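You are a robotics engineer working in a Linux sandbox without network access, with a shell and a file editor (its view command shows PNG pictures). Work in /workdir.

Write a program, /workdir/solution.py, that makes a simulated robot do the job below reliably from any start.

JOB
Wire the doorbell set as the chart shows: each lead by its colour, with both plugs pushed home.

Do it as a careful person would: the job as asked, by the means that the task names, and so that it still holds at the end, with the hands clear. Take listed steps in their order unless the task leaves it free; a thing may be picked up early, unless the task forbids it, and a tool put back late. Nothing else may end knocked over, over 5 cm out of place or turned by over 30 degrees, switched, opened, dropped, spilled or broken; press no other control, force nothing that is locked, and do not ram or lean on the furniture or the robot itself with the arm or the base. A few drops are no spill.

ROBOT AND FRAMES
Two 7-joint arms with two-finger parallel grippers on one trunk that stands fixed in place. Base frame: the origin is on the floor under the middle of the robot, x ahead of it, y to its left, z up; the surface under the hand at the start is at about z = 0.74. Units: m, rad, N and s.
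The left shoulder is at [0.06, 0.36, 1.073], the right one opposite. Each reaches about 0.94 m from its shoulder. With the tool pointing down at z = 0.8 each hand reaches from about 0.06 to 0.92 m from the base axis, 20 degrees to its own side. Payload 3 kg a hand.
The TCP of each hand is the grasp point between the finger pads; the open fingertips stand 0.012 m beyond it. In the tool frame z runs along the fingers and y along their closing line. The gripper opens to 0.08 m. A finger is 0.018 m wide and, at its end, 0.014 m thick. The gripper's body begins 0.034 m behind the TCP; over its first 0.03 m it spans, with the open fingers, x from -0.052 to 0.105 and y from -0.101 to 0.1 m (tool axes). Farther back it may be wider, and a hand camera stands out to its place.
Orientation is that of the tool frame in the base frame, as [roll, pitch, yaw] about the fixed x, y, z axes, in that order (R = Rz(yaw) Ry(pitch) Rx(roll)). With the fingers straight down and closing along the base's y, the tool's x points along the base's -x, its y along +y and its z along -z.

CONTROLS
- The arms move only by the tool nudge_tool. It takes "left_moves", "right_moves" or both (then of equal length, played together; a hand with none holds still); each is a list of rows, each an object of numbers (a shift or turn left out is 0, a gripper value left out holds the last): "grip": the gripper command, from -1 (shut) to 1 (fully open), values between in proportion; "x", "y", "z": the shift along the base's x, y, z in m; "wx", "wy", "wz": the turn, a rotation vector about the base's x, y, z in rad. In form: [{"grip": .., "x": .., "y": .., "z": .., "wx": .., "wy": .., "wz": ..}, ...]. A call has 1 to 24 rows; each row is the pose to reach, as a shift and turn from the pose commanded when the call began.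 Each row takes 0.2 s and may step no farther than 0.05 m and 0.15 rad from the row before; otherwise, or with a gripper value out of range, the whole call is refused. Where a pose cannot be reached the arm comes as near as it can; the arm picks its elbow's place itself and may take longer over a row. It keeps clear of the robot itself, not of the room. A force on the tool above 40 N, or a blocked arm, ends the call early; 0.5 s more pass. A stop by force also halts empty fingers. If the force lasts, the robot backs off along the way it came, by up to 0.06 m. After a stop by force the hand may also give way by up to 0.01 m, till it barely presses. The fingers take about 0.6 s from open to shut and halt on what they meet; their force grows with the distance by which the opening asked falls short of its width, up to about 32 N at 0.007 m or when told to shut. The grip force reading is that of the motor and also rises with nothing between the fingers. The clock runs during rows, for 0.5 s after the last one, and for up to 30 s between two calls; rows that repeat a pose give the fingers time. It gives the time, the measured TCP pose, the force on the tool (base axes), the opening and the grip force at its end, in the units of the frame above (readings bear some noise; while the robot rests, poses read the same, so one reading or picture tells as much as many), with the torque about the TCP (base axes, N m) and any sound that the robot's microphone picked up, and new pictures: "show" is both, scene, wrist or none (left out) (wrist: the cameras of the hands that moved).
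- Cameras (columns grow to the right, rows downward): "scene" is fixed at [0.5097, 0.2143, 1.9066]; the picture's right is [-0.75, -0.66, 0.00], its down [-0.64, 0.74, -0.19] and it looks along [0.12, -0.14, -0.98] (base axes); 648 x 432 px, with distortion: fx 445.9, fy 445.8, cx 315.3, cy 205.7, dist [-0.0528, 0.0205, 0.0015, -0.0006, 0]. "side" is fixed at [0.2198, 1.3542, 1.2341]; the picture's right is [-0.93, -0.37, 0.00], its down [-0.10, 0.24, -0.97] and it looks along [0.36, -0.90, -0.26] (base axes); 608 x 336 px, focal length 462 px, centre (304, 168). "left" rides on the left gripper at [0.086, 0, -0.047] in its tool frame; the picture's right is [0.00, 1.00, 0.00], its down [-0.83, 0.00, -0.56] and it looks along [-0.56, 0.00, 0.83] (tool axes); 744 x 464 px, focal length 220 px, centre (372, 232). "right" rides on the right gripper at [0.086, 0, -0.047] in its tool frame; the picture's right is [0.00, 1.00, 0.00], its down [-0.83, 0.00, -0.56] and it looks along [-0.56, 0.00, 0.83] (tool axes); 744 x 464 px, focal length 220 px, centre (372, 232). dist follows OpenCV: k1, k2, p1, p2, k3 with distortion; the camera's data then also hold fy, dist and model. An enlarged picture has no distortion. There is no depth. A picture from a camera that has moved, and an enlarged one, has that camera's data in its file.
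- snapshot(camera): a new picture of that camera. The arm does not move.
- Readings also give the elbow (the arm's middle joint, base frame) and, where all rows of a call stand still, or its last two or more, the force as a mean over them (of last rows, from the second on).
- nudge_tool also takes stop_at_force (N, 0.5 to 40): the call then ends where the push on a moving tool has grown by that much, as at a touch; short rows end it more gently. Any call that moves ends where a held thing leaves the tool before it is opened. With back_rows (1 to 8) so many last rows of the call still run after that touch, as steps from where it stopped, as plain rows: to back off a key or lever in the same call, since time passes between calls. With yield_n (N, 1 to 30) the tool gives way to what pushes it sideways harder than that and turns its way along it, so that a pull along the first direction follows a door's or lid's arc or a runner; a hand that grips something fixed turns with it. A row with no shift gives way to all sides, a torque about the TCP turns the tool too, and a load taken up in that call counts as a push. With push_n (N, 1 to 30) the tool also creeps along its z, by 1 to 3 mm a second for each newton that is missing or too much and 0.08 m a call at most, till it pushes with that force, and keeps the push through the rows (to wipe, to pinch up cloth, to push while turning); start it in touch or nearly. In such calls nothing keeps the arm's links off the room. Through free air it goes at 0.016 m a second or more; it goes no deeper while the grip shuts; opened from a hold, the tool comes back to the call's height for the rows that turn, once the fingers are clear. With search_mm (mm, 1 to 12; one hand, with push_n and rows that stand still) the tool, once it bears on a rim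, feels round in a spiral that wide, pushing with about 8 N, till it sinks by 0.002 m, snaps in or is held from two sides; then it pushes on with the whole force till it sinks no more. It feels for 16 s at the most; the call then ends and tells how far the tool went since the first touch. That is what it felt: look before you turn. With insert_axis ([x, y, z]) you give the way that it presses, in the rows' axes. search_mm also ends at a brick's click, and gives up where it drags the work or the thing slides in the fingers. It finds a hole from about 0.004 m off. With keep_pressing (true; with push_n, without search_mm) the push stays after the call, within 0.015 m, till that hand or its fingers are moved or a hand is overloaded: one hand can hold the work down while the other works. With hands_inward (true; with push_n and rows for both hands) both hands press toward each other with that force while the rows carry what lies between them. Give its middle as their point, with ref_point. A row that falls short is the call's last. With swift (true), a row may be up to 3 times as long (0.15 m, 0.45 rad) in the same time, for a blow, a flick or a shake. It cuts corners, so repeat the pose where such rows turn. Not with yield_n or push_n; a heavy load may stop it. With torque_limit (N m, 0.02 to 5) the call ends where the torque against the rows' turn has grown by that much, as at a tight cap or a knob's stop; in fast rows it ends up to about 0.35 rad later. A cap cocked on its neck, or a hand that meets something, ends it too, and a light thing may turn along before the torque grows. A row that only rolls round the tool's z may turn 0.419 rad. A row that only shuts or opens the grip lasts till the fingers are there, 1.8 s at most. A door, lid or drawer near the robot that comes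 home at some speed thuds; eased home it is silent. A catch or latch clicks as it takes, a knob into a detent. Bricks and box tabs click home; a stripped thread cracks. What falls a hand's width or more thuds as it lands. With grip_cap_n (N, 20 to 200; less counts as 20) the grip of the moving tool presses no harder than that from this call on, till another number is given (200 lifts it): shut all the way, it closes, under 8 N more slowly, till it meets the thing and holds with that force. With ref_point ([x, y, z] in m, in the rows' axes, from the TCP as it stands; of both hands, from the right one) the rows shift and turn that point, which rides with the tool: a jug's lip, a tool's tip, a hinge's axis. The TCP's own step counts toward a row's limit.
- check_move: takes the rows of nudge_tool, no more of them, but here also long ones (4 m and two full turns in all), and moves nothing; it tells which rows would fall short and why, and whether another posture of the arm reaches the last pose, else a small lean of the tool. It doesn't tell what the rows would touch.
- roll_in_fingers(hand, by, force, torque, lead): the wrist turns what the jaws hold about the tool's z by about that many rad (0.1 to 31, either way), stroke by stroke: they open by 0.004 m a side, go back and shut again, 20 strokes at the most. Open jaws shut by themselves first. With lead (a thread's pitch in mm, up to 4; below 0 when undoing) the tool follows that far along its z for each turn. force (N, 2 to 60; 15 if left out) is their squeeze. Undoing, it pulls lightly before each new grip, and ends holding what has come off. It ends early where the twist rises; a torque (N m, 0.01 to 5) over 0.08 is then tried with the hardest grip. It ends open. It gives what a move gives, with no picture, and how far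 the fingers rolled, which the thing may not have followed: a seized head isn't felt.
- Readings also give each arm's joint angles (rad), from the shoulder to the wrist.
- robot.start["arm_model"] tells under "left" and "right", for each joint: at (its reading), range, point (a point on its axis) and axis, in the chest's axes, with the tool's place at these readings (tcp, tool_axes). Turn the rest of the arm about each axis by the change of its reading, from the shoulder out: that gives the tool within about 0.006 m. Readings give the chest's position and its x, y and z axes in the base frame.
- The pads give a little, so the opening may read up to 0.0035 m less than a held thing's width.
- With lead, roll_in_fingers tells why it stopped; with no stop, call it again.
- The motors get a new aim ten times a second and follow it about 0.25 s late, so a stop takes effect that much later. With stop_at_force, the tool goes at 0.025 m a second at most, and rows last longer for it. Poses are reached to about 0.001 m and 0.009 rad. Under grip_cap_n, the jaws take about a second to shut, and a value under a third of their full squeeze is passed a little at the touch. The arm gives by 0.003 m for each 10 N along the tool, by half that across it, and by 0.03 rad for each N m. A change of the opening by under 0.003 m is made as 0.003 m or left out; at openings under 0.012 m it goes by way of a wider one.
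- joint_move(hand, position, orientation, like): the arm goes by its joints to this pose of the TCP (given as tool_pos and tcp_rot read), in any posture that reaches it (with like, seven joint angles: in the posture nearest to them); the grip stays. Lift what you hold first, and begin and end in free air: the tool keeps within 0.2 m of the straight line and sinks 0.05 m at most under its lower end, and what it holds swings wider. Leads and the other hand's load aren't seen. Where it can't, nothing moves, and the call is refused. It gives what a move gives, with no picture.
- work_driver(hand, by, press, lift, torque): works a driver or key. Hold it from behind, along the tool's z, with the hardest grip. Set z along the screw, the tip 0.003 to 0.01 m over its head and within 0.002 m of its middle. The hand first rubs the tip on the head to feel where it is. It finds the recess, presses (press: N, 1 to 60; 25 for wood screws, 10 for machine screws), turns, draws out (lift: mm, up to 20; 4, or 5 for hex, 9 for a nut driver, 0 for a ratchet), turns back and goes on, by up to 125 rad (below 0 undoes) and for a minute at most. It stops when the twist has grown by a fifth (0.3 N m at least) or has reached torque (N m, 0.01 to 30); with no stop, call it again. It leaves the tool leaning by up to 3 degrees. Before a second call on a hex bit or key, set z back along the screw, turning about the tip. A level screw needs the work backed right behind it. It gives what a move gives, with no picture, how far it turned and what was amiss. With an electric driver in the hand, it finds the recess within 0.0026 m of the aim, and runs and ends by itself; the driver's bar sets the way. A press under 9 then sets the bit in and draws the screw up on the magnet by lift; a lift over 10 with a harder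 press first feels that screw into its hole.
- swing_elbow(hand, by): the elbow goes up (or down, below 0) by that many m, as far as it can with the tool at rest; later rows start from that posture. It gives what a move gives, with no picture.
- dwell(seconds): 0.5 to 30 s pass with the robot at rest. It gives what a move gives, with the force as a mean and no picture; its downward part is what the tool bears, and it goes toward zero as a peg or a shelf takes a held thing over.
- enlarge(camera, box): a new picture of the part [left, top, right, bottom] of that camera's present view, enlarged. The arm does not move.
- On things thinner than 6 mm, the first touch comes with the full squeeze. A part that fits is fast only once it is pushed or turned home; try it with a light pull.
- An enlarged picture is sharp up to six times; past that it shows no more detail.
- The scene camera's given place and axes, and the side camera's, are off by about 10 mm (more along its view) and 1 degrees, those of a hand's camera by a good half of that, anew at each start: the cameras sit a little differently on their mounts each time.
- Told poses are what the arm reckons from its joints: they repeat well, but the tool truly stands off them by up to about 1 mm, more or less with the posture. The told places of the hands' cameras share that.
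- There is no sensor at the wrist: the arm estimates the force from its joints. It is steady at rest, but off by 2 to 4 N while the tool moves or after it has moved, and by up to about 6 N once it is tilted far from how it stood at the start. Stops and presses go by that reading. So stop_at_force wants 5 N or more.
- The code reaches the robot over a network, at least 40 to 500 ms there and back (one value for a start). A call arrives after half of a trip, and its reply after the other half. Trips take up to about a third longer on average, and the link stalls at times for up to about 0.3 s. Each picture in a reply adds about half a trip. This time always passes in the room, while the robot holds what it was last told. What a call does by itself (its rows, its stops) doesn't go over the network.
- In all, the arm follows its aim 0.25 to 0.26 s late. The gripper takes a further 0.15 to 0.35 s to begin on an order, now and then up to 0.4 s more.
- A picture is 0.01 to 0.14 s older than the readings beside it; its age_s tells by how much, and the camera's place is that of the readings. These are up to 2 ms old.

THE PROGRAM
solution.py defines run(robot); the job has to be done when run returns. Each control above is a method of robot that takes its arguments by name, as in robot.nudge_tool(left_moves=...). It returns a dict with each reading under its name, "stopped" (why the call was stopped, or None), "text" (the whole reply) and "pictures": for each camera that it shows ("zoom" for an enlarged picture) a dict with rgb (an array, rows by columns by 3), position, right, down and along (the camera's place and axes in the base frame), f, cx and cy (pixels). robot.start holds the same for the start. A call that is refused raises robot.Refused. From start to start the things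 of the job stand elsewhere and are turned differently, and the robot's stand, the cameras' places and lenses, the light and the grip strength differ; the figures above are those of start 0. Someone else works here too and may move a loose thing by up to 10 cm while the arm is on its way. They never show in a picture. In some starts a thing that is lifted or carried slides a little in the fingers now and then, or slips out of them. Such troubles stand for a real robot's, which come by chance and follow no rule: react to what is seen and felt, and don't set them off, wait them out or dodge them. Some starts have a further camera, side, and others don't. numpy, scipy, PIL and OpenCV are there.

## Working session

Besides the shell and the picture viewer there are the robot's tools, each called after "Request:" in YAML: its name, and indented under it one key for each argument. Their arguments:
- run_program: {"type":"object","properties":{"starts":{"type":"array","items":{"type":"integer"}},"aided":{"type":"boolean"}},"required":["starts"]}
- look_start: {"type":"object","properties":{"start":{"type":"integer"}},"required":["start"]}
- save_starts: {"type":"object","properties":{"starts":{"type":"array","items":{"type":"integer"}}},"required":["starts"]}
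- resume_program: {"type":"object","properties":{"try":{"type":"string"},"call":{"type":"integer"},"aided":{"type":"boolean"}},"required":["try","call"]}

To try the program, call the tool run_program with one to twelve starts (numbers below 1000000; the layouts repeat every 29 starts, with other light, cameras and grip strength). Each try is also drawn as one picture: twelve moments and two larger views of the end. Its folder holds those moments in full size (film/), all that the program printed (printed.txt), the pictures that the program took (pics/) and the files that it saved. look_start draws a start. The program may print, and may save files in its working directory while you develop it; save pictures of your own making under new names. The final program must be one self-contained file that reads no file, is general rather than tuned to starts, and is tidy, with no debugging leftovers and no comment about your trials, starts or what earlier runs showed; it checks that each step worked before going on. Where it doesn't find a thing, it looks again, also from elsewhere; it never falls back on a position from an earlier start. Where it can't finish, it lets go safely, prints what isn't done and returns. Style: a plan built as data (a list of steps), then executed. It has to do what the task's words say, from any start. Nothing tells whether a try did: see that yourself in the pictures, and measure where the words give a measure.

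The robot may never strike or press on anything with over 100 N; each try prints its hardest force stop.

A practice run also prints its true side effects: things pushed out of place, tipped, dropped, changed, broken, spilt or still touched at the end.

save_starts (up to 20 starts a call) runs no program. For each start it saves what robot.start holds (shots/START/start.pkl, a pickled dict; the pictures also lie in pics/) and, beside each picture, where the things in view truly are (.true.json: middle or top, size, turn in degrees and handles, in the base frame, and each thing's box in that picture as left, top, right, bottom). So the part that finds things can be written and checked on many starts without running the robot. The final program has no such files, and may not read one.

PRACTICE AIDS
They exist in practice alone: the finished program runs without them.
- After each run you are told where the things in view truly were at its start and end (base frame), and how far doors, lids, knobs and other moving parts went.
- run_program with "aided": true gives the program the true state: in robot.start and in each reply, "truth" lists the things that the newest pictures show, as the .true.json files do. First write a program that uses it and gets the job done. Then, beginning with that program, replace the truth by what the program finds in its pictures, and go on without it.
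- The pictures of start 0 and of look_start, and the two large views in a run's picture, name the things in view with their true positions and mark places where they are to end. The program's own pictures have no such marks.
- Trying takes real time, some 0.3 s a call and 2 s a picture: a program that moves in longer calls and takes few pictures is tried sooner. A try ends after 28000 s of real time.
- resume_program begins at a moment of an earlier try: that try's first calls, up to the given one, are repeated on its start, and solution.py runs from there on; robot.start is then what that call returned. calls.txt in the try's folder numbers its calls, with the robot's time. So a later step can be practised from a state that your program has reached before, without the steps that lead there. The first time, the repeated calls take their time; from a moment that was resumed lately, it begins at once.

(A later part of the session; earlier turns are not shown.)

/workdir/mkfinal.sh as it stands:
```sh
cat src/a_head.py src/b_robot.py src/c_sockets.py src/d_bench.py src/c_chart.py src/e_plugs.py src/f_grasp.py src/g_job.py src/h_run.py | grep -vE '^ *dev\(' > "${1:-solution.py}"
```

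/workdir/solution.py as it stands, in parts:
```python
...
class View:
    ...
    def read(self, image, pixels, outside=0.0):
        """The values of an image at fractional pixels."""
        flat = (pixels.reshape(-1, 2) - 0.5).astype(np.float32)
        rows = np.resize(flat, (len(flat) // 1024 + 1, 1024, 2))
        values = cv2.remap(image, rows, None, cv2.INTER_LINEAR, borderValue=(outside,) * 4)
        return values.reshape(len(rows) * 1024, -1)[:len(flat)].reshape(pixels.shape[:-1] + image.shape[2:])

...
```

```bash
cd /workdir && rm -rf src_v8 && cp -r src src_v8 && sh mkfinal.sh && python3 -c "import ast;ast.parse(open('solution.py').read());print('ok')" && wc solution.py && grep -nE "dev\(|pickle|open\(|__import__|truth|\bstart [0-9]|trial" solution.py; awk 'length>120' solution.py | wc -l; python3 -m pyflakes solution.py 2>&1 | head; sed -n 128,500p solution.py
```

```text
ok
 1545  9653 82169 solution.py
0
python3.13: No module named pyflakes
# ---------------------------------------------------------------- the robot

def grip_for(opening):
    """The gripper command for an opening."""
    return opening / 0.04 - 1


class Rig:
    """The two arms and their cameras, worked in terms of poses."""

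    def __init__(self, robot):
        self.robot = robot
        self.reply = robot.start
        self.sounds = []
        self.wall_y = -np.inf
        self.fix = {hand: np.zeros(6) for hand in SIDES}
        self.shoulder, self.wide, self.mount = {}, {}, {}
        for hand in SIDES:
            joint = robot.start["arm_model"][hand]["point"][0]
            self.shoulder[hand] = np.add(robot.start["chest position"], joint)
            self.wide[hand] = wide = View(robot.start["pictures"][hand], self.fix[hand])
            axes, tcp = self.axes(hand), self.pose(hand)[:3]
            self.mount[hand] = (axes.T @ (wide.origin - tcp), axes.T @ wide.axes)

    def axes(self, hand):
        return Rotation.from_euler("xyz", self.reply[hand + "_tcp_rot"]).as_matrix() @ TOOL_TO_HAND

    def pose(self, hand):
        """The measured pose, its yaw unwrapped the way the wrist is wound."""
        axes, tcp = self.axes(hand), self.reply[hand + "_tool_pos"]
        wound = self.bearing(hand, tcp) + SIDES[hand] * self.reply[hand + "_joint angles"][6]
        yaw = wound + wrapped(np.arctan2(-axes[0, 1], axes[1, 1]) - wound)
        return np.array([*tcp, yaw, np.arctan2(axes[2, 0], axes[2, 2])])

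    def gap(self, hand):
        return self.reply[hand + "_finger_gap"]

    def heard(self, sound):
        """Whether a sound has come since this was last asked."""
        before, self.sounds = self.sounds, [line for line in self.sounds if sound not in line]
        return before != self.sounds

    def is_bent_back(self, hand):
        """Whether the arm's shoulder has turned over, which brings its first joint to the end of its range."""
        return self.reply[hand + "_joint angles"][1] < 0

    def bearing(self, hand, point):
        return np.arctan2(point[1] - self.shoulder[hand][1], point[0] - self.shoulder[hand][0])

    def camera_in_hand(self, hand):
        """The calibrated place and axes of the camera in the hand's frame."""
        (origin, axes), fix = self.mount[hand], self.fix[hand]
        return origin + axes @ fix[:3], axes @ Rotation.from_rotvec(fix[3:]).as_matrix()

    def within_reach(self, hand, pose):
        """The pose with the yaw at which the wrist can take it, or None if the arm cannot."""
        side, bearing = SIDES[hand], self.bearing(hand, pose)
        wrist_turn = wrapped(side * (pose[3] - bearing) + 0.75) - 0.75
        flange = (placed(pose, (0, 0, 0.207)) - self.shoulder[hand]) @ axes_of(pose)
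        stretch = np.hypot(np.hypot(flange[0], flange[1]) - 0.088, flange[2])
        if stretch > 0.70 or not -3.45 < wrist_turn < 1.9:
            return None
        return np.array([*pose[:3], bearing + side * wrist_turn, pose[4]])

    def call(self, control, **arguments):
        """Use one of the robot's controls. Returns why it stopped early, if so."""
        try:
            self.reply = getattr(self.robot, control)(**arguments)
        except self.robot.Refused as refusal:
            raise Failure(f"a move was refused ({refusal})") from refusal
        self.sounds += [line for line in self.reply["text"].splitlines() if line.startswith("heard")]
        return self.reply["stopped"]

    def nudge(self, hand, rows, **options):
        return self.call("nudge_tool", **{hand + "_moves": rows}, **options)

    def mind_wall(self, poses):
        """Whether the right elbow nears the wall on the way through the poses. If so, it is drawn in first."""
        tool, elbow = self.pose("right"), np.array(self.reply["right_elbow"])
        if elbow[1] + 0.38 * min(0.0, poses[:, 1].min() - tool[1]) > self.wall_y + 0.29:
            return False
        if (elbow - self.shoulder["right"]) @ axes_of((0, 0, 0, self.bearing("right", tool), 0))[:, 1] < -0.03:
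            with contextlib.suppress(Failure):
                self.call("swing_elbow", hand="right", by=0.1)
        return True

    def move(self, paths, step=0.04, opening=None, show="none", **options):
        """Lead each hand of `paths` through its poses, all at once. Returns why it stopped early, if so."""
        tracks, bases = {}, {}
        for hand, poses in paths.items():
            bases[hand] = (self.pose(hand)[:3], self.axes(hand))
            tracks[hand] = [np.append(self.pose(hand), np.arctan2(*self.axes(hand)[2, 1:]))]
            for pose in poses:
                start, end = tracks[hand][-1], np.append(pose, 0)
                size = max(np.linalg.norm((end - start)[:3]) / step, np.linalg.norm((end - start)[3:]) / 0.11)
                tracks[hand] += list(np.linspace(start, end, int(size) + 2)[1:])
        count = max(map(len, tracks.values()))
        tracks = {hand: np.array(track[1:] + track[-1:] * (count + 1 - len(track))) for hand, track in tracks.items()}
        while count > 0:
            size = 8 if "right" in tracks and step > 0.01 and self.mind_wall(tracks["right"][:22]) else 22
            size += count == size + 1
            moves = {hand + "_moves": [self.row(bases[hand], pose, opening) for pose in track[:size]]
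                     for hand, track in tracks.items()}
            stopped = self.call("nudge_tool", show=show if size >= count else "none", **moves, **options)
            if stopped:
                return stopped
            bases = {hand: (track[:size][-1, :3], axes_of(track[:size][-1])) for hand, track in tracks.items()}
            tracks, count = {hand: track[size:] for hand, track in tracks.items()}, count - size
        return None

    @staticmethod
    def row(base, pose, opening):
        turn = Rotation.from_matrix(axes_of(pose) @ base[1].T).as_rotvec()
        row = dict(zip(("x", "y", "z", "wx", "wy", "wz"), map(float, (*(pose[:3] - base[0]), *turn))))
        return row if opening is None else dict(row, grip=grip_for(opening))

    def is_at(self, hand, pose, slack=1):
        return bool(np.all(np.abs(self.pose(hand) - pose) < slack * np.array([0.003, 0.003, 0.003, 0.04, 0.04])))

    def go(self, hand, pose, **options):
        """Move through free air and make sure that the hand arrives."""
        for _ in range(2):
            stopped = self.move({hand: [pose]}, **options)
            if self.is_at(hand, pose):
                return
            if stopped:
                break
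        raise Failure(f"the {hand} hand did not arrive")

    def unwind(self, hand):
        """Raise an arm and bring it, by its joints, into the posture that it started in."""
        pose = np.array([*self.shoulder[hand] + (0.58, 0, 0.03), 0, 0])
        self.move({hand: [pose]})
        orientation = Rotation.from_matrix(axes_of(pose) @ TOOL_TO_HAND).as_euler("xyz")
        self.call("joint_move", hand=hand, position=pose[:3].tolist(), orientation=orientation.tolist(),
                  like=list(self.robot.start[hand + "_joint angles"]))

    def open_to(self, hand, opening):
        self.nudge(hand, [{"grip": grip_for(opening)}])

    def view(self, hand, picture):
        view = View(picture, self.fix[hand])
        view.hand, view.hand_pose, view.gap = hand, self.pose(hand), self.gap(hand)
        return view

    def look_from(self, poses, **options):
        """Bring each hand of `poses` to its pose and return the wide views from there."""
        stopped = self.move({hand: [pose] for hand, pose in poses.items()}, show="wrist", **options)
        if stopped:
            raise Failure(f"the hands were stopped on the way to look ({stopped})")
        return [self.view(hand, self.reply["pictures"][hand]) for hand in poses]

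    def close_up(self, hand, point, zoom):
        """An enlarged view around a point, from where the hand stands."""
        wide, (origin, axes) = self.wide[hand], self.camera_in_hand(hand)
        local = ((np.asarray(point) - self.pose(hand)[:3]) @ self.axes(hand) - origin) @ axes
        size = np.array(wide.rgb.shape[1::-1])
        half = size / (2 * zoom)
        middle = np.clip(wide.centre + wide.focal * local[:2] / local[2], half, size - half)
        box = [int(round(edge)) for edge in (*(middle - half), *(middle + half))]
        return self.view(hand, self.robot.enlarge(camera=hand, box=box)["pictures"]["zoom"])


# ---------------------------------------------------------------- sockets and camera calibration

def brassiness(view):
    return view.rgb @ np.array([0.5, 0.7, -0.4], np.float32)


def fit_ring(view, brass, centre):
    """The centre of the ring near `centre`, its distance judged by its size, or None if it is no ring."""
    angles = np.linspace(0, 2 * np.pi, 48, endpoint=False)
    spokes = np.column_stack([0 * angles, np.cos(angles), np.sin(angles)])
    design = np.column_stack([spokes[:, 1:], np.ones(len(angles))])
    radii = np.arange(0.006, 0.0145, 0.0002)
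    for _ in range(3):
        profiles = view.sample(brass, centre + spokes[:, None] * radii[:, None])
        if profiles.min() <= 0 or np.median(profiles[:, 0]) < 1.15 * np.median(profiles[:, -1]):
            return None
        fall = -ndimage.gaussian_filter1d(profiles, 2, axis=1, order=1)
        weight = np.maximum(fall - 0.5 * fall.max(1, keepdims=True), 0) + 1e-9
        edge = weight @ radii / weight.sum(1)
        good = np.ones(len(edge), bool)
        for _ in range(4):
            circle = np.linalg.lstsq(design[good], edge[good], rcond=None)[0]
            error = np.abs(design @ circle - edge)
            good = error < max(0.0003, 2 * np.median(error))
        centre = view.origin + (centre + (0, *circle[:2]) - view.origin) * RING_RADIUS / circle[2]
    return centre if np.percentile(error, 85) < 0.0005 else None


def find_rings(view, face_xs):
    """The centres of the socket rings on upright faces near the planes x = face_xs."""
    radius = np.hypot(*np.mgrid[-14:15, -14:15]) * 0.001
    template = cv2.GaussianBlur(((radius < RING_RADIUS) & (radius > 0.003)).astype(np.float32), (0, 0), 1.0)
    brass, height, rings = brassiness(view), TABLE_Z + SOCKET_HEIGHT, []
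    for x in face_xs:
        plane = grid(x, np.arange(-0.7, 0.7, 0.001), height + np.arange(-0.045, 0.045, 0.001))
        match = cv2.matchTemplate(view.sample(brass, plane), template, cv2.TM_CCOEFF_NORMED)
        for i, j in zip(*np.nonzero((match == ndimage.maximum_filter(match, 15)) & (match > 0.72))):
            ring = fit_ring(view, brass, plane[i + 14, j + 14])
            if ring is not None and abs(ring[2] - height) < 0.03:
                if all(abs(ring[1] - other[1]) > 0.02 for other in rings):
                    rings.append(ring)
    return rings


def adjust(sightings, fix):
    """Bundle adjustment: the sockets' centres and the cameras' fixes that explain the sightings.

    A sighting is a view and the pixel of a ring in it; `sightings` has a list of them for each socket.
    Returns the centres, the fixes and, for each sighting, its error in pixels.
    """
    hands = list(fix)
    flat = [(index, view, pixel) for index, group in enumerate(sightings) for view, pixel, _ in group]
    socket = np.array([index for index, _, _ in flat])
    camera = np.array([hands.index(view.hand) for _, view, _ in flat])
    origins = np.array([view.told_origin for _, view, _ in flat])
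    axes = np.array([view.told_axes for _, view, _ in flat])
    focal = np.array([[view.focal] for _, view, _ in flat])
    seen = np.array([pixel - view.centre for _, view, pixel in flat])

    def errors(unknown):
        fixes, centres = unknown[:12].reshape(2, 6)[camera], unknown[12:].reshape(-1, 3)[socket]
        local = np.einsum("nij,ni->nj", axes, centres - origins) - fixes[:, :3]
        local = Rotation.from_rotvec(-fixes[:, 3:]).apply(local)
        return np.append(focal * local[:, :2] / local[:, 2:] - seen, unknown[:12] * 10)

    guess = [np.median([ring for _, _, ring in group], axis=0) for group in sightings]
    start = np.concatenate([fix[hand] for hand in hands] + guess)
    best = least_squares(errors, start, x_scale=0.001, loss="soft_l1", f_scale=0.3)
    error = np.linalg.norm(best.fun[:-12].reshape(-1, 2), axis=1)
    return best.x[12:].reshape(-1, 3), dict(zip(hands, best.x[:12].reshape(2, 6))), error


def group_rings(views, face_x, slant):
    """The rings seen at no more than a slant, by socket from right to left; those seen once are dropped."""
    rays = [(view, ring - view.origin) for view in views for ring in find_rings(view, [face_x])]
    rays = [(view, ray) for view, ray in rays if abs(ray[1]) < slant * ray[0]]
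    if not rays:
        raise Failure("the sockets were not found again")
    face_x = np.median([view.origin[0] + ray[0] for view, ray in rays])
    rings = [(view, view.origin + ray * (face_x - view.origin[0]) / ray[0]) for view, ray in rays]
    groups = []
    for view, ring in sorted(rings, key=lambda sighting: sighting[1][1]):
        if not groups or ring[1] - groups[-1][-1][2][1] > 0.018:
            groups.append([])
        groups[-1].append((view, view.project(ring), ring))
    return [group for group in groups if len(group) > 1]


def find_sockets(rig):
    """Look at the row of sockets from several poses and calibrate both cameras on them.

    Returns the sockets' centres, from right to left, and the views.
    """
    for x, y, z in ((0.52, 0.2, 0.92), (0.58, 0.3, 0.92), (0.46, 0.25, 0.95)):
        views = rig.look_from({hand: (x, side * y, z, 0, 0.5) for hand, side in SIDES.items()}, opening=OPENING)
        rings = np.array([ring for view in views for ring in find_rings(view, np.arange(0.6, 0.95, 0.02))])
        if len(rings) >= 6:
            break
    else:
        raise Failure("the sockets were not found")
    face_x = np.median(rings[:, 0])
    along = rings[np.abs(rings[:, 0] - face_x) < 0.03, 1]
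    middle_y = (along.min() + along.max()) / 2

    rounds = [[(-0.13, 0.20, 0.88, 0.0, 0.8), (-0.12, 0.19, 0.87, 0.6, 0.4), (-0.11, 0.20, 0.87, 0.0, 0.2),
               (-0.11, 0.28, 0.87, -0.6, 0.4), (-0.12, 0.30, 0.87, 0.0, 0.5)],
              [(-0.16, 0.35, 0.86, 0.3, 0.5), (-0.16, 0.17, 0.86, -0.3, 0.5)],
              [(-0.10, 0.24, 0.88, 0.2, 0.4), (-0.20, 0.22, 0.86, 0.0, 0.3)]]
    for poses in rounds:
        for x, y, z, yaw, pitch in poses:
            views += rig.look_from({hand: (face_x + x, middle_y + side * y, z, side * yaw, pitch)
                                    for hand, side in SIDES.items()})
        by_hand = [[view for view in views if view.hand == hand] for hand in SIDES]
        for batches, slant in ((by_hand, 1.2), ([views], 2.0)):
            groups = [group for batch in batches for group in group_rings(batch, face_x, slant)]
            sockets, rig.fix, error = adjust(groups, rig.fix)
            face_x = np.median(sockets[:, 0])
            for view in views:
                view.correct(rig.fix[view.hand])
        if len(sockets) == SOCKET_COUNT and np.percentile(error, 80) < 1.2:
            return sockets, views
    raise Failure(f"{len(sockets)} sockets were found instead of {SOCKET_COUNT}")


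# ---------------------------------------------------------------- the table, the boxes and the hand

def hand_solids(gap):
    """Convex solids that hold what a hand's camera sees of its own hand, in the hand's frame."""
    fingers = [np.vstack([block((-0.009, 0.009), (side * gap / 2, side * (gap / 2 + 0.015)), -0.012),
                          block((-0.011, 0.011), (side * gap / 2, side * (gap / 2 + 0.020)), 0.010),
                          block((-0.013, 0.013), (side * gap / 2, side * (gap / 2 + 0.038)), 0.035)])
               for side in (1, -1)]
    return fingers + [block((-0.022, 0.022), (-0.1, 0.1), (0.033, 0.06))]


def hand_points(gap):
    """Points on the underside of a hand, in its frame."""
    across = np.linspace(-0.1, 0.1, 21)
    return np.vstack([*hand_solids(gap)[:2], block((-0.018, 0.018), across, 0.034), block((-0.03, 0.03), across, 0.06),
                      block((0.03, 0.053), (-0.02, 0, 0.02), 0.045),
                      block(np.linspace(-0.11, -0.06, 4), (-0.025, 0, 0.025), 0.033)])


class Bench:
    """The table and the row of boxes, as they follow from the sockets."""

    def __init__(self, sockets):
        self.face_x, height = np.median(sockets, axis=0)[::2]
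        self.sockets = block(self.face_x, sockets[:, 1], height)
        self.table_z = height - SOCKET_HEIGHT
        self.middle_y = sockets[:, 1].mean()
        self.table = np.array([[self.face_x - 0.25, self.middle_y - 0.45], [self.face_x, self.middle_y + 0.45]])
        rows = np.split(sockets[:, 1], np.flatnonzero(np.diff(sockets[:, 1]) > 2 * BOX_HALF_WIDTH) + 1)
        self.boxes, self.tops = [], []
        for ys in rows:
            depth = 2 * BOX_HALF_WIDTH if len(ys) == 1 else WIDE_BOX_DEPTH
            sides = (ys[0] - BOX_HALF_WIDTH, ys[-1] + BOX_HALF_WIDTH)
            self.boxes.append(block((0, depth), sides, (0, BOX_HEIGHT)) + (self.face_x, 0, self.table_z))
            if len(ys) == 1:
                self.tops.append(self.boxes[-1] + block((0.006, -0.006), (0.006, -0.006), (BOX_HEIGHT, BOX_TOP_HEIGHT)))
        self.chart_zone = block((self.face_x + 0.13, self.face_x + 0.4), self.middle_y + np.array([-0.4, 0.4]),
                                (self.table_z, self.table_z + 0.3))

    @property
    def wall_y(self):
        """The place of the wall that stands at the table's right end."""
        return self.table[0, 1] - 0.05

    def seat(self, socket):
        """The pose of a plug that is home in a socket."""
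        return np.array([*self.sockets[socket] - (PLUG_HALF_LENGTH, 0, 0), 0, 0])

    def has_top(self, socket):
        """Whether a socket is on one of the narrow boxes, which carry a button or a bell on top."""
        return any(top[0, 1] < self.sockets[socket, 1] < top[-1, 1] for top in self.tops)

    def plane(self, pitch, height, area=None):
        """A grid of points at a height above the table, or above an area of it."""
        return grid(*(np.arange(*ends, pitch) for ends in np.transpose(self.table if area is None else area)),
                    self.table_z + height)

    def above_boxes(self, poses):
        """The poses of a hand, raised until the way through them is clear of the boxes."""
        for _ in range(25):
            way = np.linspace(poses[0], poses[-1], 1 + 14 * (len(poses) - 1))
            if all(self.clearance(placed(pose, hand_points(OPENING))) > 0.012 for pose in way):
                break
            poses = [moved(pose, z=0.005) for pose in poses]
        return poses

    def clearance(self, points):
        """The least distance of the points from the boxes and the chart."""
        solids = np.array([*self.boxes, *self.tops, self.chart_zone])
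        outside = np.maximum(solids[:, :1] - points, points - solids[:, -1:])
        return np.linalg.norm(np.maximum(outside, 0), axis=2).min()

    def margin(self, point):
        """How far a point is inside the table's edges."""
        return min(*(point[:2] - self.table[0]), *(self.table[1] - point[:2]))

    def measure_table(self, views):
        """Find the table's edges in the views."""
        xs, ys = self.face_x + np.arange(-0.5, 0.22, 0.004), self.middle_y + np.arange(-0.9, 0.9, 0.004)
        plane = grid(xs, ys, self.table_z)
        seen = np.any([view.sample(np.float32(self.tints(view)[-1]), plane) > 0.5 for view in views], axis=0)
        along_x, along_y = xs[seen.sum(1) > 60], ys[seen.sum(0) > 30]
        if len(along_x) and len(along_y):
            self.table = np.array([[along_x[0], along_y[0]], [along_x[-1], along_y[-1]]])

    def tints(self, view):
```

Request:
run_program:
  starts: [219,221,223,225,228,230,48213,377102,590441,702958,815307,963770]

```text
start 219: the program ran to its end; ended at 1090 s after 519 calls; force stops 0; side effects: none; picture: runs/018_start219/film.png
truly, at the start (base frame, m): green lead middle [0.591, -0.057, 0.744]; green plug middle [0.604, 0.068, 0.747], turned -171.0 degrees; green plug middle [0.652, 0.081, 0.747], turned 22.0 degrees; white lead middle [0.581, 0.312, 0.743]; white plug middle [0.521, 0.171, 0.747], turned 159.0 degrees; white plug middle [0.57, 0.159, 0.747], turned 6.0 degrees; blue lead middle [0.68, 0.359, 0.743]; blue plug middle [0.659, 0.206, 0.747], turned 172.0 degrees; blue plug middle [0.709, 0.208, 0.747], turned 18.0 degrees; red lead middle [0.609, -0.187, 0.743]; red plug middle [0.628, -0.035, 0.747], turned 157.0 degrees; red plug middle [0.676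, -0.049, 0.747], turned 150.0 degrees
truly, at the end (base frame, m): green lead middle [0.653, 0.262, 0.763]; green plug middle [0.763, 0.098, 0.77], turned 88.0 degrees; green plug middle [0.763, 0.43, 0.769], turned 44.0 degrees; white lead middle [0.631, 0.139, 0.752]; white plug middle [0.763, -0.014, 0.77], turned 80.0 degrees; white plug middle [0.763, 0.29, 0.77], turned 56.0 degrees; blue lead middle [0.632, 0.003, 0.75]; blue plug middle [0.763, -0.15, 0.77], turned -91.0 degrees; blue plug middle [0.763, 0.154, 0.77], turned -82.0 degrees; red lead middle [0.638, -0.125, 0.753]; red plug middle [0.763, 0.042, 0.77], turned 109.0 degrees; red plug middle [0.763, -0.29, 0.77], turned -90.0 degrees
All leads are wired as the chart shows.

start 221: the program ran to its end; ended at 873 s after 406 calls; force stops 0; side effects: none; picture: runs/018_start221/film.png
truly, at the start (base frame, m): green lead middle [0.605, -0.218, 0.744]; green plug middle [0.501, -0.104, 0.747], turned -154.0 degrees; green plug middle [0.545, -0.078, 0.747], turned -154.0 degrees; white lead middle [0.653, 0.288, 0.743]; white plug middle [0.614, 0.14, 0.747], turned 168.0 degrees; white plug middle [0.664, 0.135, 0.747], turned 8.0 degrees; blue lead middle [0.663, 0.124, 0.743]; blue plug middle [0.58, -0.001, 0.747], turned 144.0 degrees; blue plug middle [0.624, -0.025, 0.747], turned -21.0 degrees; red lead middle [0.543, -0.275, 0.743]; red plug middle [0.616, -0.14, 0.748], turned -160.0 degrees; red plug middle [0.656, -0.171, 0.747], turned 129.0 degrees
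truly, at the end (base frame, m): green lead middle [0.588, 0.115, 0.753]; green plug middle [0.713, 0.28, 0.77], turned 77.0 degrees; green plug middle [0.713, -0.052, 0.77], turned 94.0 degrees; white lead middle [0.581, -0.009, 0.751]; white plug middle [0.713, -0.164, 0.77], turned 96.0 degrees; white plug middle [0.713, 0.14, 0.77], turned -116.0 degrees; blue lead middle [0.58, -0.149, 0.75]; blue plug middle [0.712, -0.3, 0.769], turned 167.0 degrees; blue plug middle [0.713, 0.004, 0.77], turned -91.0 degrees; red lead middle [0.588, -0.28, 0.753]; red plug middle [0.713, -0.108, 0.77], turned -89.0 degrees; red plug middle [0.713, -0.44, 0.77], turned -91.0 degrees
All leads are wired as the chart shows.

start 223: the program ran to its end; ended at 965 s after 409 calls; force stops 0; side effects: none; picture: runs/018_start223/film.png
truly, at the start (base frame, m): green lead middle [0.61, -0.155, 0.743]; green plug middle [0.54, -0.017, 0.747], turned -169.0 degrees; green plug middle [0.589, -0.004, 0.747], turned 44.0 degrees; white lead middle [0.766, 0.124, 0.768]; white plug middle [0.65, 0.035, 0.747], turned 137.0 degrees; white plug middle [0.69, 0.005, 0.747], turned 136.0 degrees; blue lead middle [0.598, 0.288, 0.743]; blue plug middle [0.672, 0.153, 0.747], turned -152.0 degrees; blue plug middle [0.711, 0.184, 0.747], turned 54.0 degrees; red lead middle [0.693, -0.307, 0.743]; red plug middle [0.679, -0.152, 0.747], turned 178.0 degrees; red plug middle [0.723, -0.162, 0.747], turned 10.0 degrees
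truly, at the end (base frame, m): green lead middle [0.677, 0.213, 0.761]; green plug middle [0.763, 0.38, 0.77], turned 90.0 degrees; green plug middle [0.763, 0.048, 0.77], turned 91.0 degrees; white lead middle [0.631, 0.092, 0.751]; white plug middle [0.763, 0.24, 0.77], turned -90.0 degrees; white plug middle [0.763, -0.064, 0.77], turned -90.0 degrees; blue lead middle [0.66, -0.047, 0.751]; blue plug middle [0.763, 0.104, 0.77], turned -94.0 degrees; blue plug middle [0.763, -0.2, 0.77], turned -94.0 degrees; red lead middle [0.638, -0.172, 0.752]; red plug middle [0.763, -0.008, 0.77], turned 87.0 degrees; red plug middle [0.763, -0.34, 0.77], turned 92.0 degrees
All leads are wired as the chart shows.

start 225: the program ran to its end; ended at 772 s after 352 calls; force stops 0; side effects: none; picture: runs/018_start225/film.png
truly, at the start (base frame, m): green lead middle [0.559, -0.234, 0.743]; green plug middle [0.519, -0.086, 0.747], turned 179.0 degrees; green plug middle [0.568, -0.081, 0.747], turned 15.0 degrees; white lead middle [0.636, 0.237, 0.743]; white plug middle [0.547, 0.112, 0.747], turned 147.0 degrees; white plug middle [0.592, 0.09, 0.747], turned -7.0 degrees; blue lead middle [0.741, 0.172, 0.743]; blue plug middle [0.703, 0.023, 0.747], turned 166.0 degrees; blue plug middle [0.753, 0.019, 0.747], turned 12.0 degrees; red lead middle [0.667, -0.288, 0.743]; red plug middle [0.667, -0.135, 0.747], turned 164.0 degrees; red plug middle [0.717, -0.143, 0.747], turned 156.0 degrees
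truly, at the end (base frame, m): green lead middle [0.677, 0.114, 0.758]; green plug middle [0.763, 0.28, 0.77], turned -150.0 degrees; green plug middle [0.763, -0.052, 0.77], turned -43.0 degrees; white lead middle [0.634, -0.012, 0.751]; white plug middle [0.763, -0.164, 0.77], turned 90.0 degrees; white plug middle [0.763, 0.14, 0.77], turned 75.0 degrees; blue lead middle [0.634, -0.147, 0.75]; blue plug middle [0.763, -0.3, 0.77], turned -90.0 degrees; blue plug middle [0.763, 0.004, 0.77], turned -106.0 degrees; red lead middle [0.637, -0.275, 0.754]; red plug middle [0.763, -0.108, 0.77], turned -126.0 degrees; red plug middle [0.763, -0.44, 0.77], turned 95.0 degrees
All leads are wired as the chart shows.

start 228: the program ran to its end; ended at 696 s after 301 calls; force stops 0; side effects: none; picture: runs/018_start228/film.png
truly, at the start (base frame, m): green lead middle [0.532, -0.051, 0.743]; green plug middle [0.48, 0.094, 0.747], turned -177.0 degrees; green plug middle [0.529, 0.102, 0.747], turned 24.0 degrees; white lead middle [0.458, 0.392, 0.743]; white plug middle [0.436, 0.24, 0.747], turned 174.0 degrees; white plug middle [0.486, 0.241, 0.747], turned 20.0 degrees; blue lead middle [0.6, 0.218, 0.743]; blue plug middle [0.574, 0.067, 0.747], turned 170.0 degrees; blue plug middle [0.624, 0.067, 0.747], turned 16.0 degrees; red lead middle [0.617, -0.214, 0.743]; red plug middle [0.553, -0.082, 0.747], turned -159.0 degrees; red plug middle [0.599, -0.058, 0.747], turned -163.0 degrees
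truly, at the end (base frame, m): green lead middle [0.549, 0.247, 0.766]; green plug middle [0.663, 0.43, 0.77], turned 89.0 degrees; green plug middle [0.663, 0.098, 0.77], turned 95.0 degrees; white lead middle [0.532, 0.136, 0.751]; white plug middle [0.663, -0.014, 0.77], turned -30.0 degrees; white plug middle [0.663, 0.29, 0.77], turned 88.0 degrees; blue lead middle [0.558, 0.003, 0.753]; blue plug middle [0.662, -0.15, 0.769], turned 6.0 degrees; blue plug middle [0.663, 0.154, 0.77], turned -93.0 degrees; red lead middle [0.539, -0.119, 0.752]; red plug middle [0.663, 0.042, 0.77], turned 101.0 degrees; red plug middle [0.663, -0.29, 0.77], turned 85.0 degrees
All leads are wired as the chart shows.

start 230: the program ran to its end; ended at 1874 s after 840 calls; force stops 0; side effects: none; picture: runs/018_start230/film.png
truly, at the start (base frame, m): green lead middle [0.594, -0.224, 0.743]; green plug middle [0.552, -0.076, 0.747], turned 179.0 degrees; green plug middle [0.602, -0.071, 0.747], turned 15.0 degrees; white lead middle [0.65, 0.293, 0.744]; white plug middle [0.546, 0.175, 0.747], turned 139.0 degrees; white plug middle [0.589, 0.158, 0.747], turned 146.0 degrees; blue lead middle [0.685, 0.236, 0.744]; blue plug middle [0.635, 0.089, 0.747], turned -4.0 degrees; blue plug middle [0.683, 0.085, 0.747], turned -7.0 degrees; red lead middle [0.718, -0.184, 0.743]; red plug middle [0.657, -0.05, 0.747], turned -161.0 degrees; red plug middle [0.702, -0.028, 0.747], turned -162.0 degrees
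truly, at the end (base frame, m): green lead middle [0.66, 0.168, 0.771]; green plug middle [0.763, 0.33, 0.77], turned 104.0 degrees; green plug middle [0.763, -0.002, 0.77], turned 90.0 degrees; white lead middle [0.633, 0.03, 0.752]; white plug middle [0.763, 0.19, 0.77], turned 26.0 degrees; white plug middle [0.763, -0.114, 0.77], turned -90.0 degrees; blue lead middle [0.632, -0.096, 0.751]; blue plug middle [0.763, -0.25, 0.77], turned 101.0 degrees; blue plug middle [0.763, 0.054, 0.77], turned -102.0 degrees; red lead middle [0.639, -0.219, 0.752]; red plug middle [0.763, -0.058, 0.77], turned -51.0 degrees; red plug middle [0.763, -0.39, 0.77], turned 29.0 degrees
Could not plug in the green lead: all tries were in vain.
All leads are wired as the chart shows.

start 48213: the program ran to its end; ended at 809 s after 337 calls; force stops 0; side effects: none; picture: runs/018_start48213/film.png
truly, at the start (base frame, m): green lead middle [0.598, -0.298, 0.743]; green plug middle [0.524, -0.164, 0.747], turned -168.0 degrees; green plug middle [0.571, -0.148, 0.747], turned 32.0 degrees; white lead middle [0.463, 0.051, 0.743]; white plug middle [0.43, -0.099, 0.747], turned 170.0 degrees; white plug middle [0.48, -0.101, 0.747], turned 17.0 degrees; blue lead middle [0.546, 0.216, 0.743]; blue plug middle [0.575, 0.065, 0.747], turned -170.0 degrees; blue plug middle [0.622, 0.082, 0.747], turned 35.0 degrees; red lead middle [0.602, -0.446, 0.743]; red plug middle [0.537, -0.316, 0.747], turned -156.0 degrees; red plug middle [0.583, -0.29, 0.747], turned -159.0 degrees
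truly, at the end (base frame, m): green lead middle [0.55, 0.049, 0.766]; green plug middle [0.663, 0.23, 0.77], turned -101.0 degrees; green plug middle [0.663, -0.102, 0.77], turned 80.0 degrees; white lead middle [0.531, -0.061, 0.752]; white plug middle [0.663, -0.214, 0.77], turned -95.0 degrees; white plug middle [0.663, 0.09, 0.77], turned -5.0 degrees; blue lead middle [0.532, -0.197, 0.751]; blue plug middle [0.663, -0.35, 0.77], turned 75.0 degrees; blue plug middle [0.663, -0.046, 0.77], turned -93.0 degrees; red lead middle [0.54, -0.319, 0.753]; red plug middle [0.663, -0.158, 0.77], turned -78.0 degrees; red plug middle [0.663, -0.49, 0.77], turned 80.0 degrees
All leads are wired as the chart shows.

start 377102: the program ran to its end; ended at 907 s after 354 calls; force stops 0; side effects: none; picture: runs/018_start377102/film.png
truly, at the start (base frame, m): green lead middle [0.598, -0.298, 0.743]; green plug middle [0.524, -0.164, 0.747], turned -168.0 degrees; green plug middle [0.571, -0.148, 0.747], turned 32.0 degrees; white lead middle [0.463, 0.051, 0.743]; white plug middle [0.43, -0.099, 0.747], turned 170.0 degrees; white plug middle [0.48, -0.101, 0.747], turned 17.0 degrees; blue lead middle [0.546, 0.216, 0.743]; blue plug middle [0.575, 0.065, 0.747], turned -170.0 degrees; blue plug middle [0.622, 0.082, 0.747], turned 35.0 degrees; red lead middle [0.602, -0.446, 0.743]; red plug middle [0.537, -0.316, 0.747], turned -156.0 degrees; red plug middle [0.583, -0.29, 0.747], turned -159.0 degrees
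truly, at the end (base frame, m): green lead middle [0.55, 0.047, 0.766]; green plug middle [0.663, 0.23, 0.77], turned 116.0 degrees; green plug middle [0.663, -0.102, 0.77], turned 90.0 degrees; white lead middle [0.531, -0.064, 0.752]; white plug middle [0.663, -0.214, 0.77], turned -154.0 degrees; white plug middle [0.663, 0.09, 0.77], turned 88.0 degrees; blue lead middle [0.532, -0.202, 0.751]; blue plug middle [0.663, -0.35, 0.77], turned -113.0 degrees; blue plug middle [0.663, -0.046, 0.77], turned -76.0 degrees; red lead middle [0.538, -0.317, 0.753]; red plug middle [0.663, -0.158, 0.77], turned -90.0 degrees; red plug middle [0.663, -0.49, 0.77], turned 87.0 degrees
All leads are wired as the chart shows.

start 590441: the program ran to its end; ended at 820 s after 372 calls; force stops 0; side effects: none; picture: runs/018_start590441/film.png
truly, at the start (base frame, m): green lead middle [0.61, -0.122, 0.743]; green plug middle [0.666, 0.021, 0.747], turned 142.0 degrees; green plug middle [0.709, -0.005, 0.747], turned -21.0 degrees; white lead middle [0.562, 0.325, 0.743]; white plug middle [0.521, 0.176, 0.747], turned 168.0 degrees; white plug middle [0.567, 0.174, 0.747], turned 173.0 degrees; blue lead middle [0.624, 0.349, 0.744]; blue plug middle [0.682, 0.207, 0.747], turned 34.0 degrees; blue plug middle [0.721, 0.231, 0.747], turned 36.0 degrees; red lead middle [0.607, -0.287, 0.743]; red plug middle [0.674, -0.149, 0.747], turned 138.0 degrees; red plug middle [0.715, -0.178, 0.747], turned 131.0 degrees
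truly, at the end (base frame, m): green lead middle [0.677, 0.213, 0.759]; green plug middle [0.763, 0.38, 0.77], turned 143.0 degrees; green plug middle [0.763, 0.048, 0.77], turned 109.0 degrees; white lead middle [0.632, 0.081, 0.753]; white plug middle [0.763, -0.064, 0.77], turned -92.0 degrees; white plug middle [0.763, 0.24, 0.77], turned 106.0 degrees; blue lead middle [0.633, -0.05, 0.75]; blue plug middle [0.763, -0.2, 0.77], turned 92.0 degrees; blue plug middle [0.763, 0.104, 0.77], turned 45.0 degrees; red lead middle [0.638, -0.172, 0.752]; red plug middle [0.763, -0.008, 0.77], turned -117.0 degrees; red plug middle [0.763, -0.34, 0.77], turned -83.0 degrees
All leads are wired as the chart shows.

start 702958: the program ran to its end; ended at 810 s after 376 calls; force stops 0; side effects: none; picture: runs/018_start702958/film.png
truly, at the start (base frame, m): green lead middle [0.594, -0.224, 0.743]; green plug middle [0.552, -0.076, 0.747], turned 179.0 degrees; green plug middle [0.602, -0.071, 0.747], turned 15.0 degrees; white lead middle [0.65, 0.293, 0.744]; white plug middle [0.546, 0.175, 0.747], turned 139.0 degrees; white plug middle [0.589, 0.158, 0.747], turned 146.0 degrees; blue lead middle [0.685, 0.236, 0.744]; blue plug middle [0.635, 0.089, 0.747], turned -4.0 degrees; blue plug middle [0.683, 0.085, 0.747], turned -7.0 degrees; red lead middle [0.718, -0.184, 0.743]; red plug middle [0.657, -0.05, 0.747], turned -161.0 degrees; red plug middle [0.702, -0.028, 0.747], turned -162.0 degrees
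truly, at the end (base frame, m): green lead middle [0.676, 0.164, 0.757]; green plug middle [0.763, 0.33, 0.769], turned -29.0 degrees; green plug middle [0.763, -0.002, 0.77], turned -76.0 degrees; white lead middle [0.631, 0.039, 0.751]; white plug middle [0.763, -0.114, 0.77], turned 89.0 degrees; white plug middle [0.763, 0.19, 0.77], turned -116.0 degrees; blue lead middle [0.632, -0.101, 0.75]; blue plug middle [0.763, -0.25, 0.77], turned 96.0 degrees; blue plug middle [0.763, 0.054, 0.77], turned 88.0 degrees; red lead middle [0.639, -0.218, 0.753]; red plug middle [0.763, -0.058, 0.77], turned -76.0 degrees; red plug middle [0.763, -0.39, 0.77], turned 75.0 degrees
All leads are wired as the chart shows.

start 815307: the program ran to its end; ended at 757 s after 340 calls; force stops 0; side effects: none; picture: runs/018_start815307/film.png
truly, at the start (base frame, m): green lead middle [0.61, -0.122, 0.743]; green plug middle [0.666, 0.021, 0.747], turned 142.0 degrees; green plug middle [0.709, -0.005, 0.747], turned -21.0 degrees; white lead middle [0.562, 0.325, 0.743]; white plug middle [0.521, 0.176, 0.747], turned 168.0 degrees; white plug middle [0.567, 0.174, 0.747], turned 173.0 degrees; blue lead middle [0.624, 0.349, 0.744]; blue plug middle [0.682, 0.207, 0.747], turned 34.0 degrees; blue plug middle [0.721, 0.231, 0.747], turned 36.0 degrees; red lead middle [0.607, -0.287, 0.743]; red plug middle [0.674, -0.149, 0.747], turned 138.0 degrees; red plug middle [0.715, -0.178, 0.747], turned 131.0 degrees
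truly, at the end (base frame, m): green lead middle [0.638, 0.215, 0.752]; green plug middle [0.763, 0.38, 0.77], turned 52.0 degrees; green plug middle [0.763, 0.048, 0.77], turned 42.0 degrees; white lead middle [0.633, 0.078, 0.751]; white plug middle [0.763, -0.064, 0.77], turned -94.0 degrees; white plug middle [0.763, 0.24, 0.77], turned 94.0 degrees; blue lead middle [0.633, -0.048, 0.752]; blue plug middle [0.763, -0.2, 0.77], turned -90.0 degrees; blue plug middle [0.763, 0.104, 0.769], turned -160.0 degrees; red lead middle [0.638, -0.174, 0.753]; red plug middle [0.763, -0.008, 0.77], turned -14.0 degrees; red plug middle [0.763, -0.34, 0.77], turned -28.0 degrees
All leads are wired as the chart shows.

start 963770: the program ran to its end; ended at 817 s after 353 calls; force stops 0; side effects: none; picture: runs/018_start963770/film.png
truly, at the start (base frame, m): green lead middle [0.491, -0.291, 0.725]; green plug middle [0.511, -0.141, 0.747], turned -23.0 degrees; green plug middle [0.558, -0.161, 0.747], turned -25.0 degrees; white lead middle [0.581, 0.18, 0.743]; white plug middle [0.523, 0.038, 0.747], turned 160.0 degrees; white plug middle [0.571, 0.026, 0.747], turned 7.0 degrees; blue lead middle [0.685, 0.23, 0.743]; blue plug middle [0.671, 0.077, 0.747], turned 175.0 degrees; blue plug middle [0.721, 0.081, 0.747], turned 20.0 degrees; red lead middle [0.714, -0.251, 0.743]; red plug middle [0.64, -0.123, 0.747], turned -155.0 degrees; red plug middle [0.683, -0.097, 0.747], turned -156.0 degrees
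truly, at the end (base frame, m): green lead middle [0.639, 0.122, 0.755]; green plug middle [0.763, -0.052, 0.77], turned 103.0 degrees; green plug middle [0.763, 0.28, 0.77], turned -176.0 degrees; white lead middle [0.631, -0.012, 0.751]; white plug middle [0.763, -0.164, 0.77], turned 91.0 degrees; white plug middle [0.763, 0.14, 0.77], turned -107.0 degrees; blue lead middle [0.632, -0.145, 0.75]; blue plug middle [0.763, -0.3, 0.769], turned -179.0 degrees; blue plug middle [0.763, 0.004, 0.77], turned -95.0 degrees; red lead middle [0.638, -0.267, 0.753]; red plug middle [0.763, -0.108, 0.77], turned -57.0 degrees; red plug middle [0.763, -0.44, 0.77], turned 77.0 degrees
All leads are wired as the chart shows.
```

View /workdir/runs/018_start230/film.png

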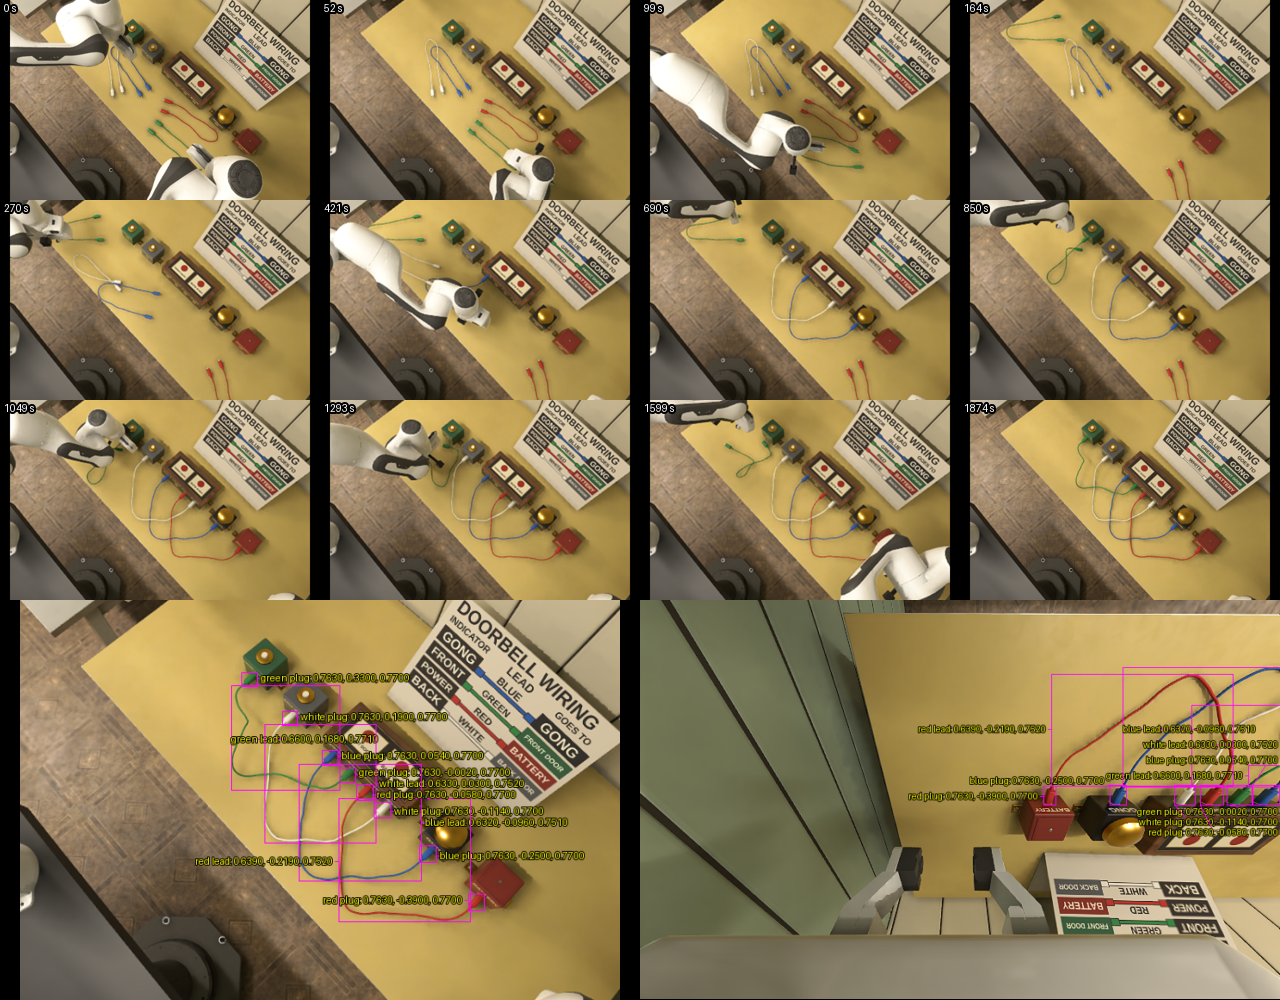

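```bash
cd /workdir && ls runs/018_start230 runs/018_start230/film; ls runs/018_start230/pics | wc -l; sed -n 1,6p runs/018_start230/calls.txt | cut -c1-300; for d in runs/018_*; do echo $d $(grep -c search_mm $d/calls.txt) $(grep -c -i "pop" $d/calls.txt) $(grep -c -i "left the tool" $d/calls.txt) $(grep -c -i "thud" $d/calls.txt); done
```

```text
runs/018_start230:
calls.txt
film
film.png
pics
printed.txt
solution.py

runs/018_start230/film:
00_0s.png
01_52s.png
02_99s.png
03_164s.png
04_270s.png
05_421s.png
06_690s.png
07_850s.png
08_1049s.png
09_1293s.png
10_1599s.png
11_1874s.png
568
1 2.1 s nudge_tool
2 5.7 s nudge_tool
3 8.2 s nudge_tool
4 10.5 s nudge_tool
5 12.8 s nudge_tool
6 15.2 s nudge_tool
runs/018_start219 0 0 0 0
runs/018_start221 0 0 0 0
runs/018_start223 0 0 0 0
runs/018_start225 0 0 0 0
runs/018_start228 0 0 0 0
runs/018_start230 0 0 0 0
runs/018_start377102 0 0 0 0
runs/018_start48213 0 0 0 0
runs/018_start590441 0 0 0 0
runs/018_start702958 0 0 0 0
runs/018_start815307 0 0 0 0
runs/018_start963770 0 0 0 0
```

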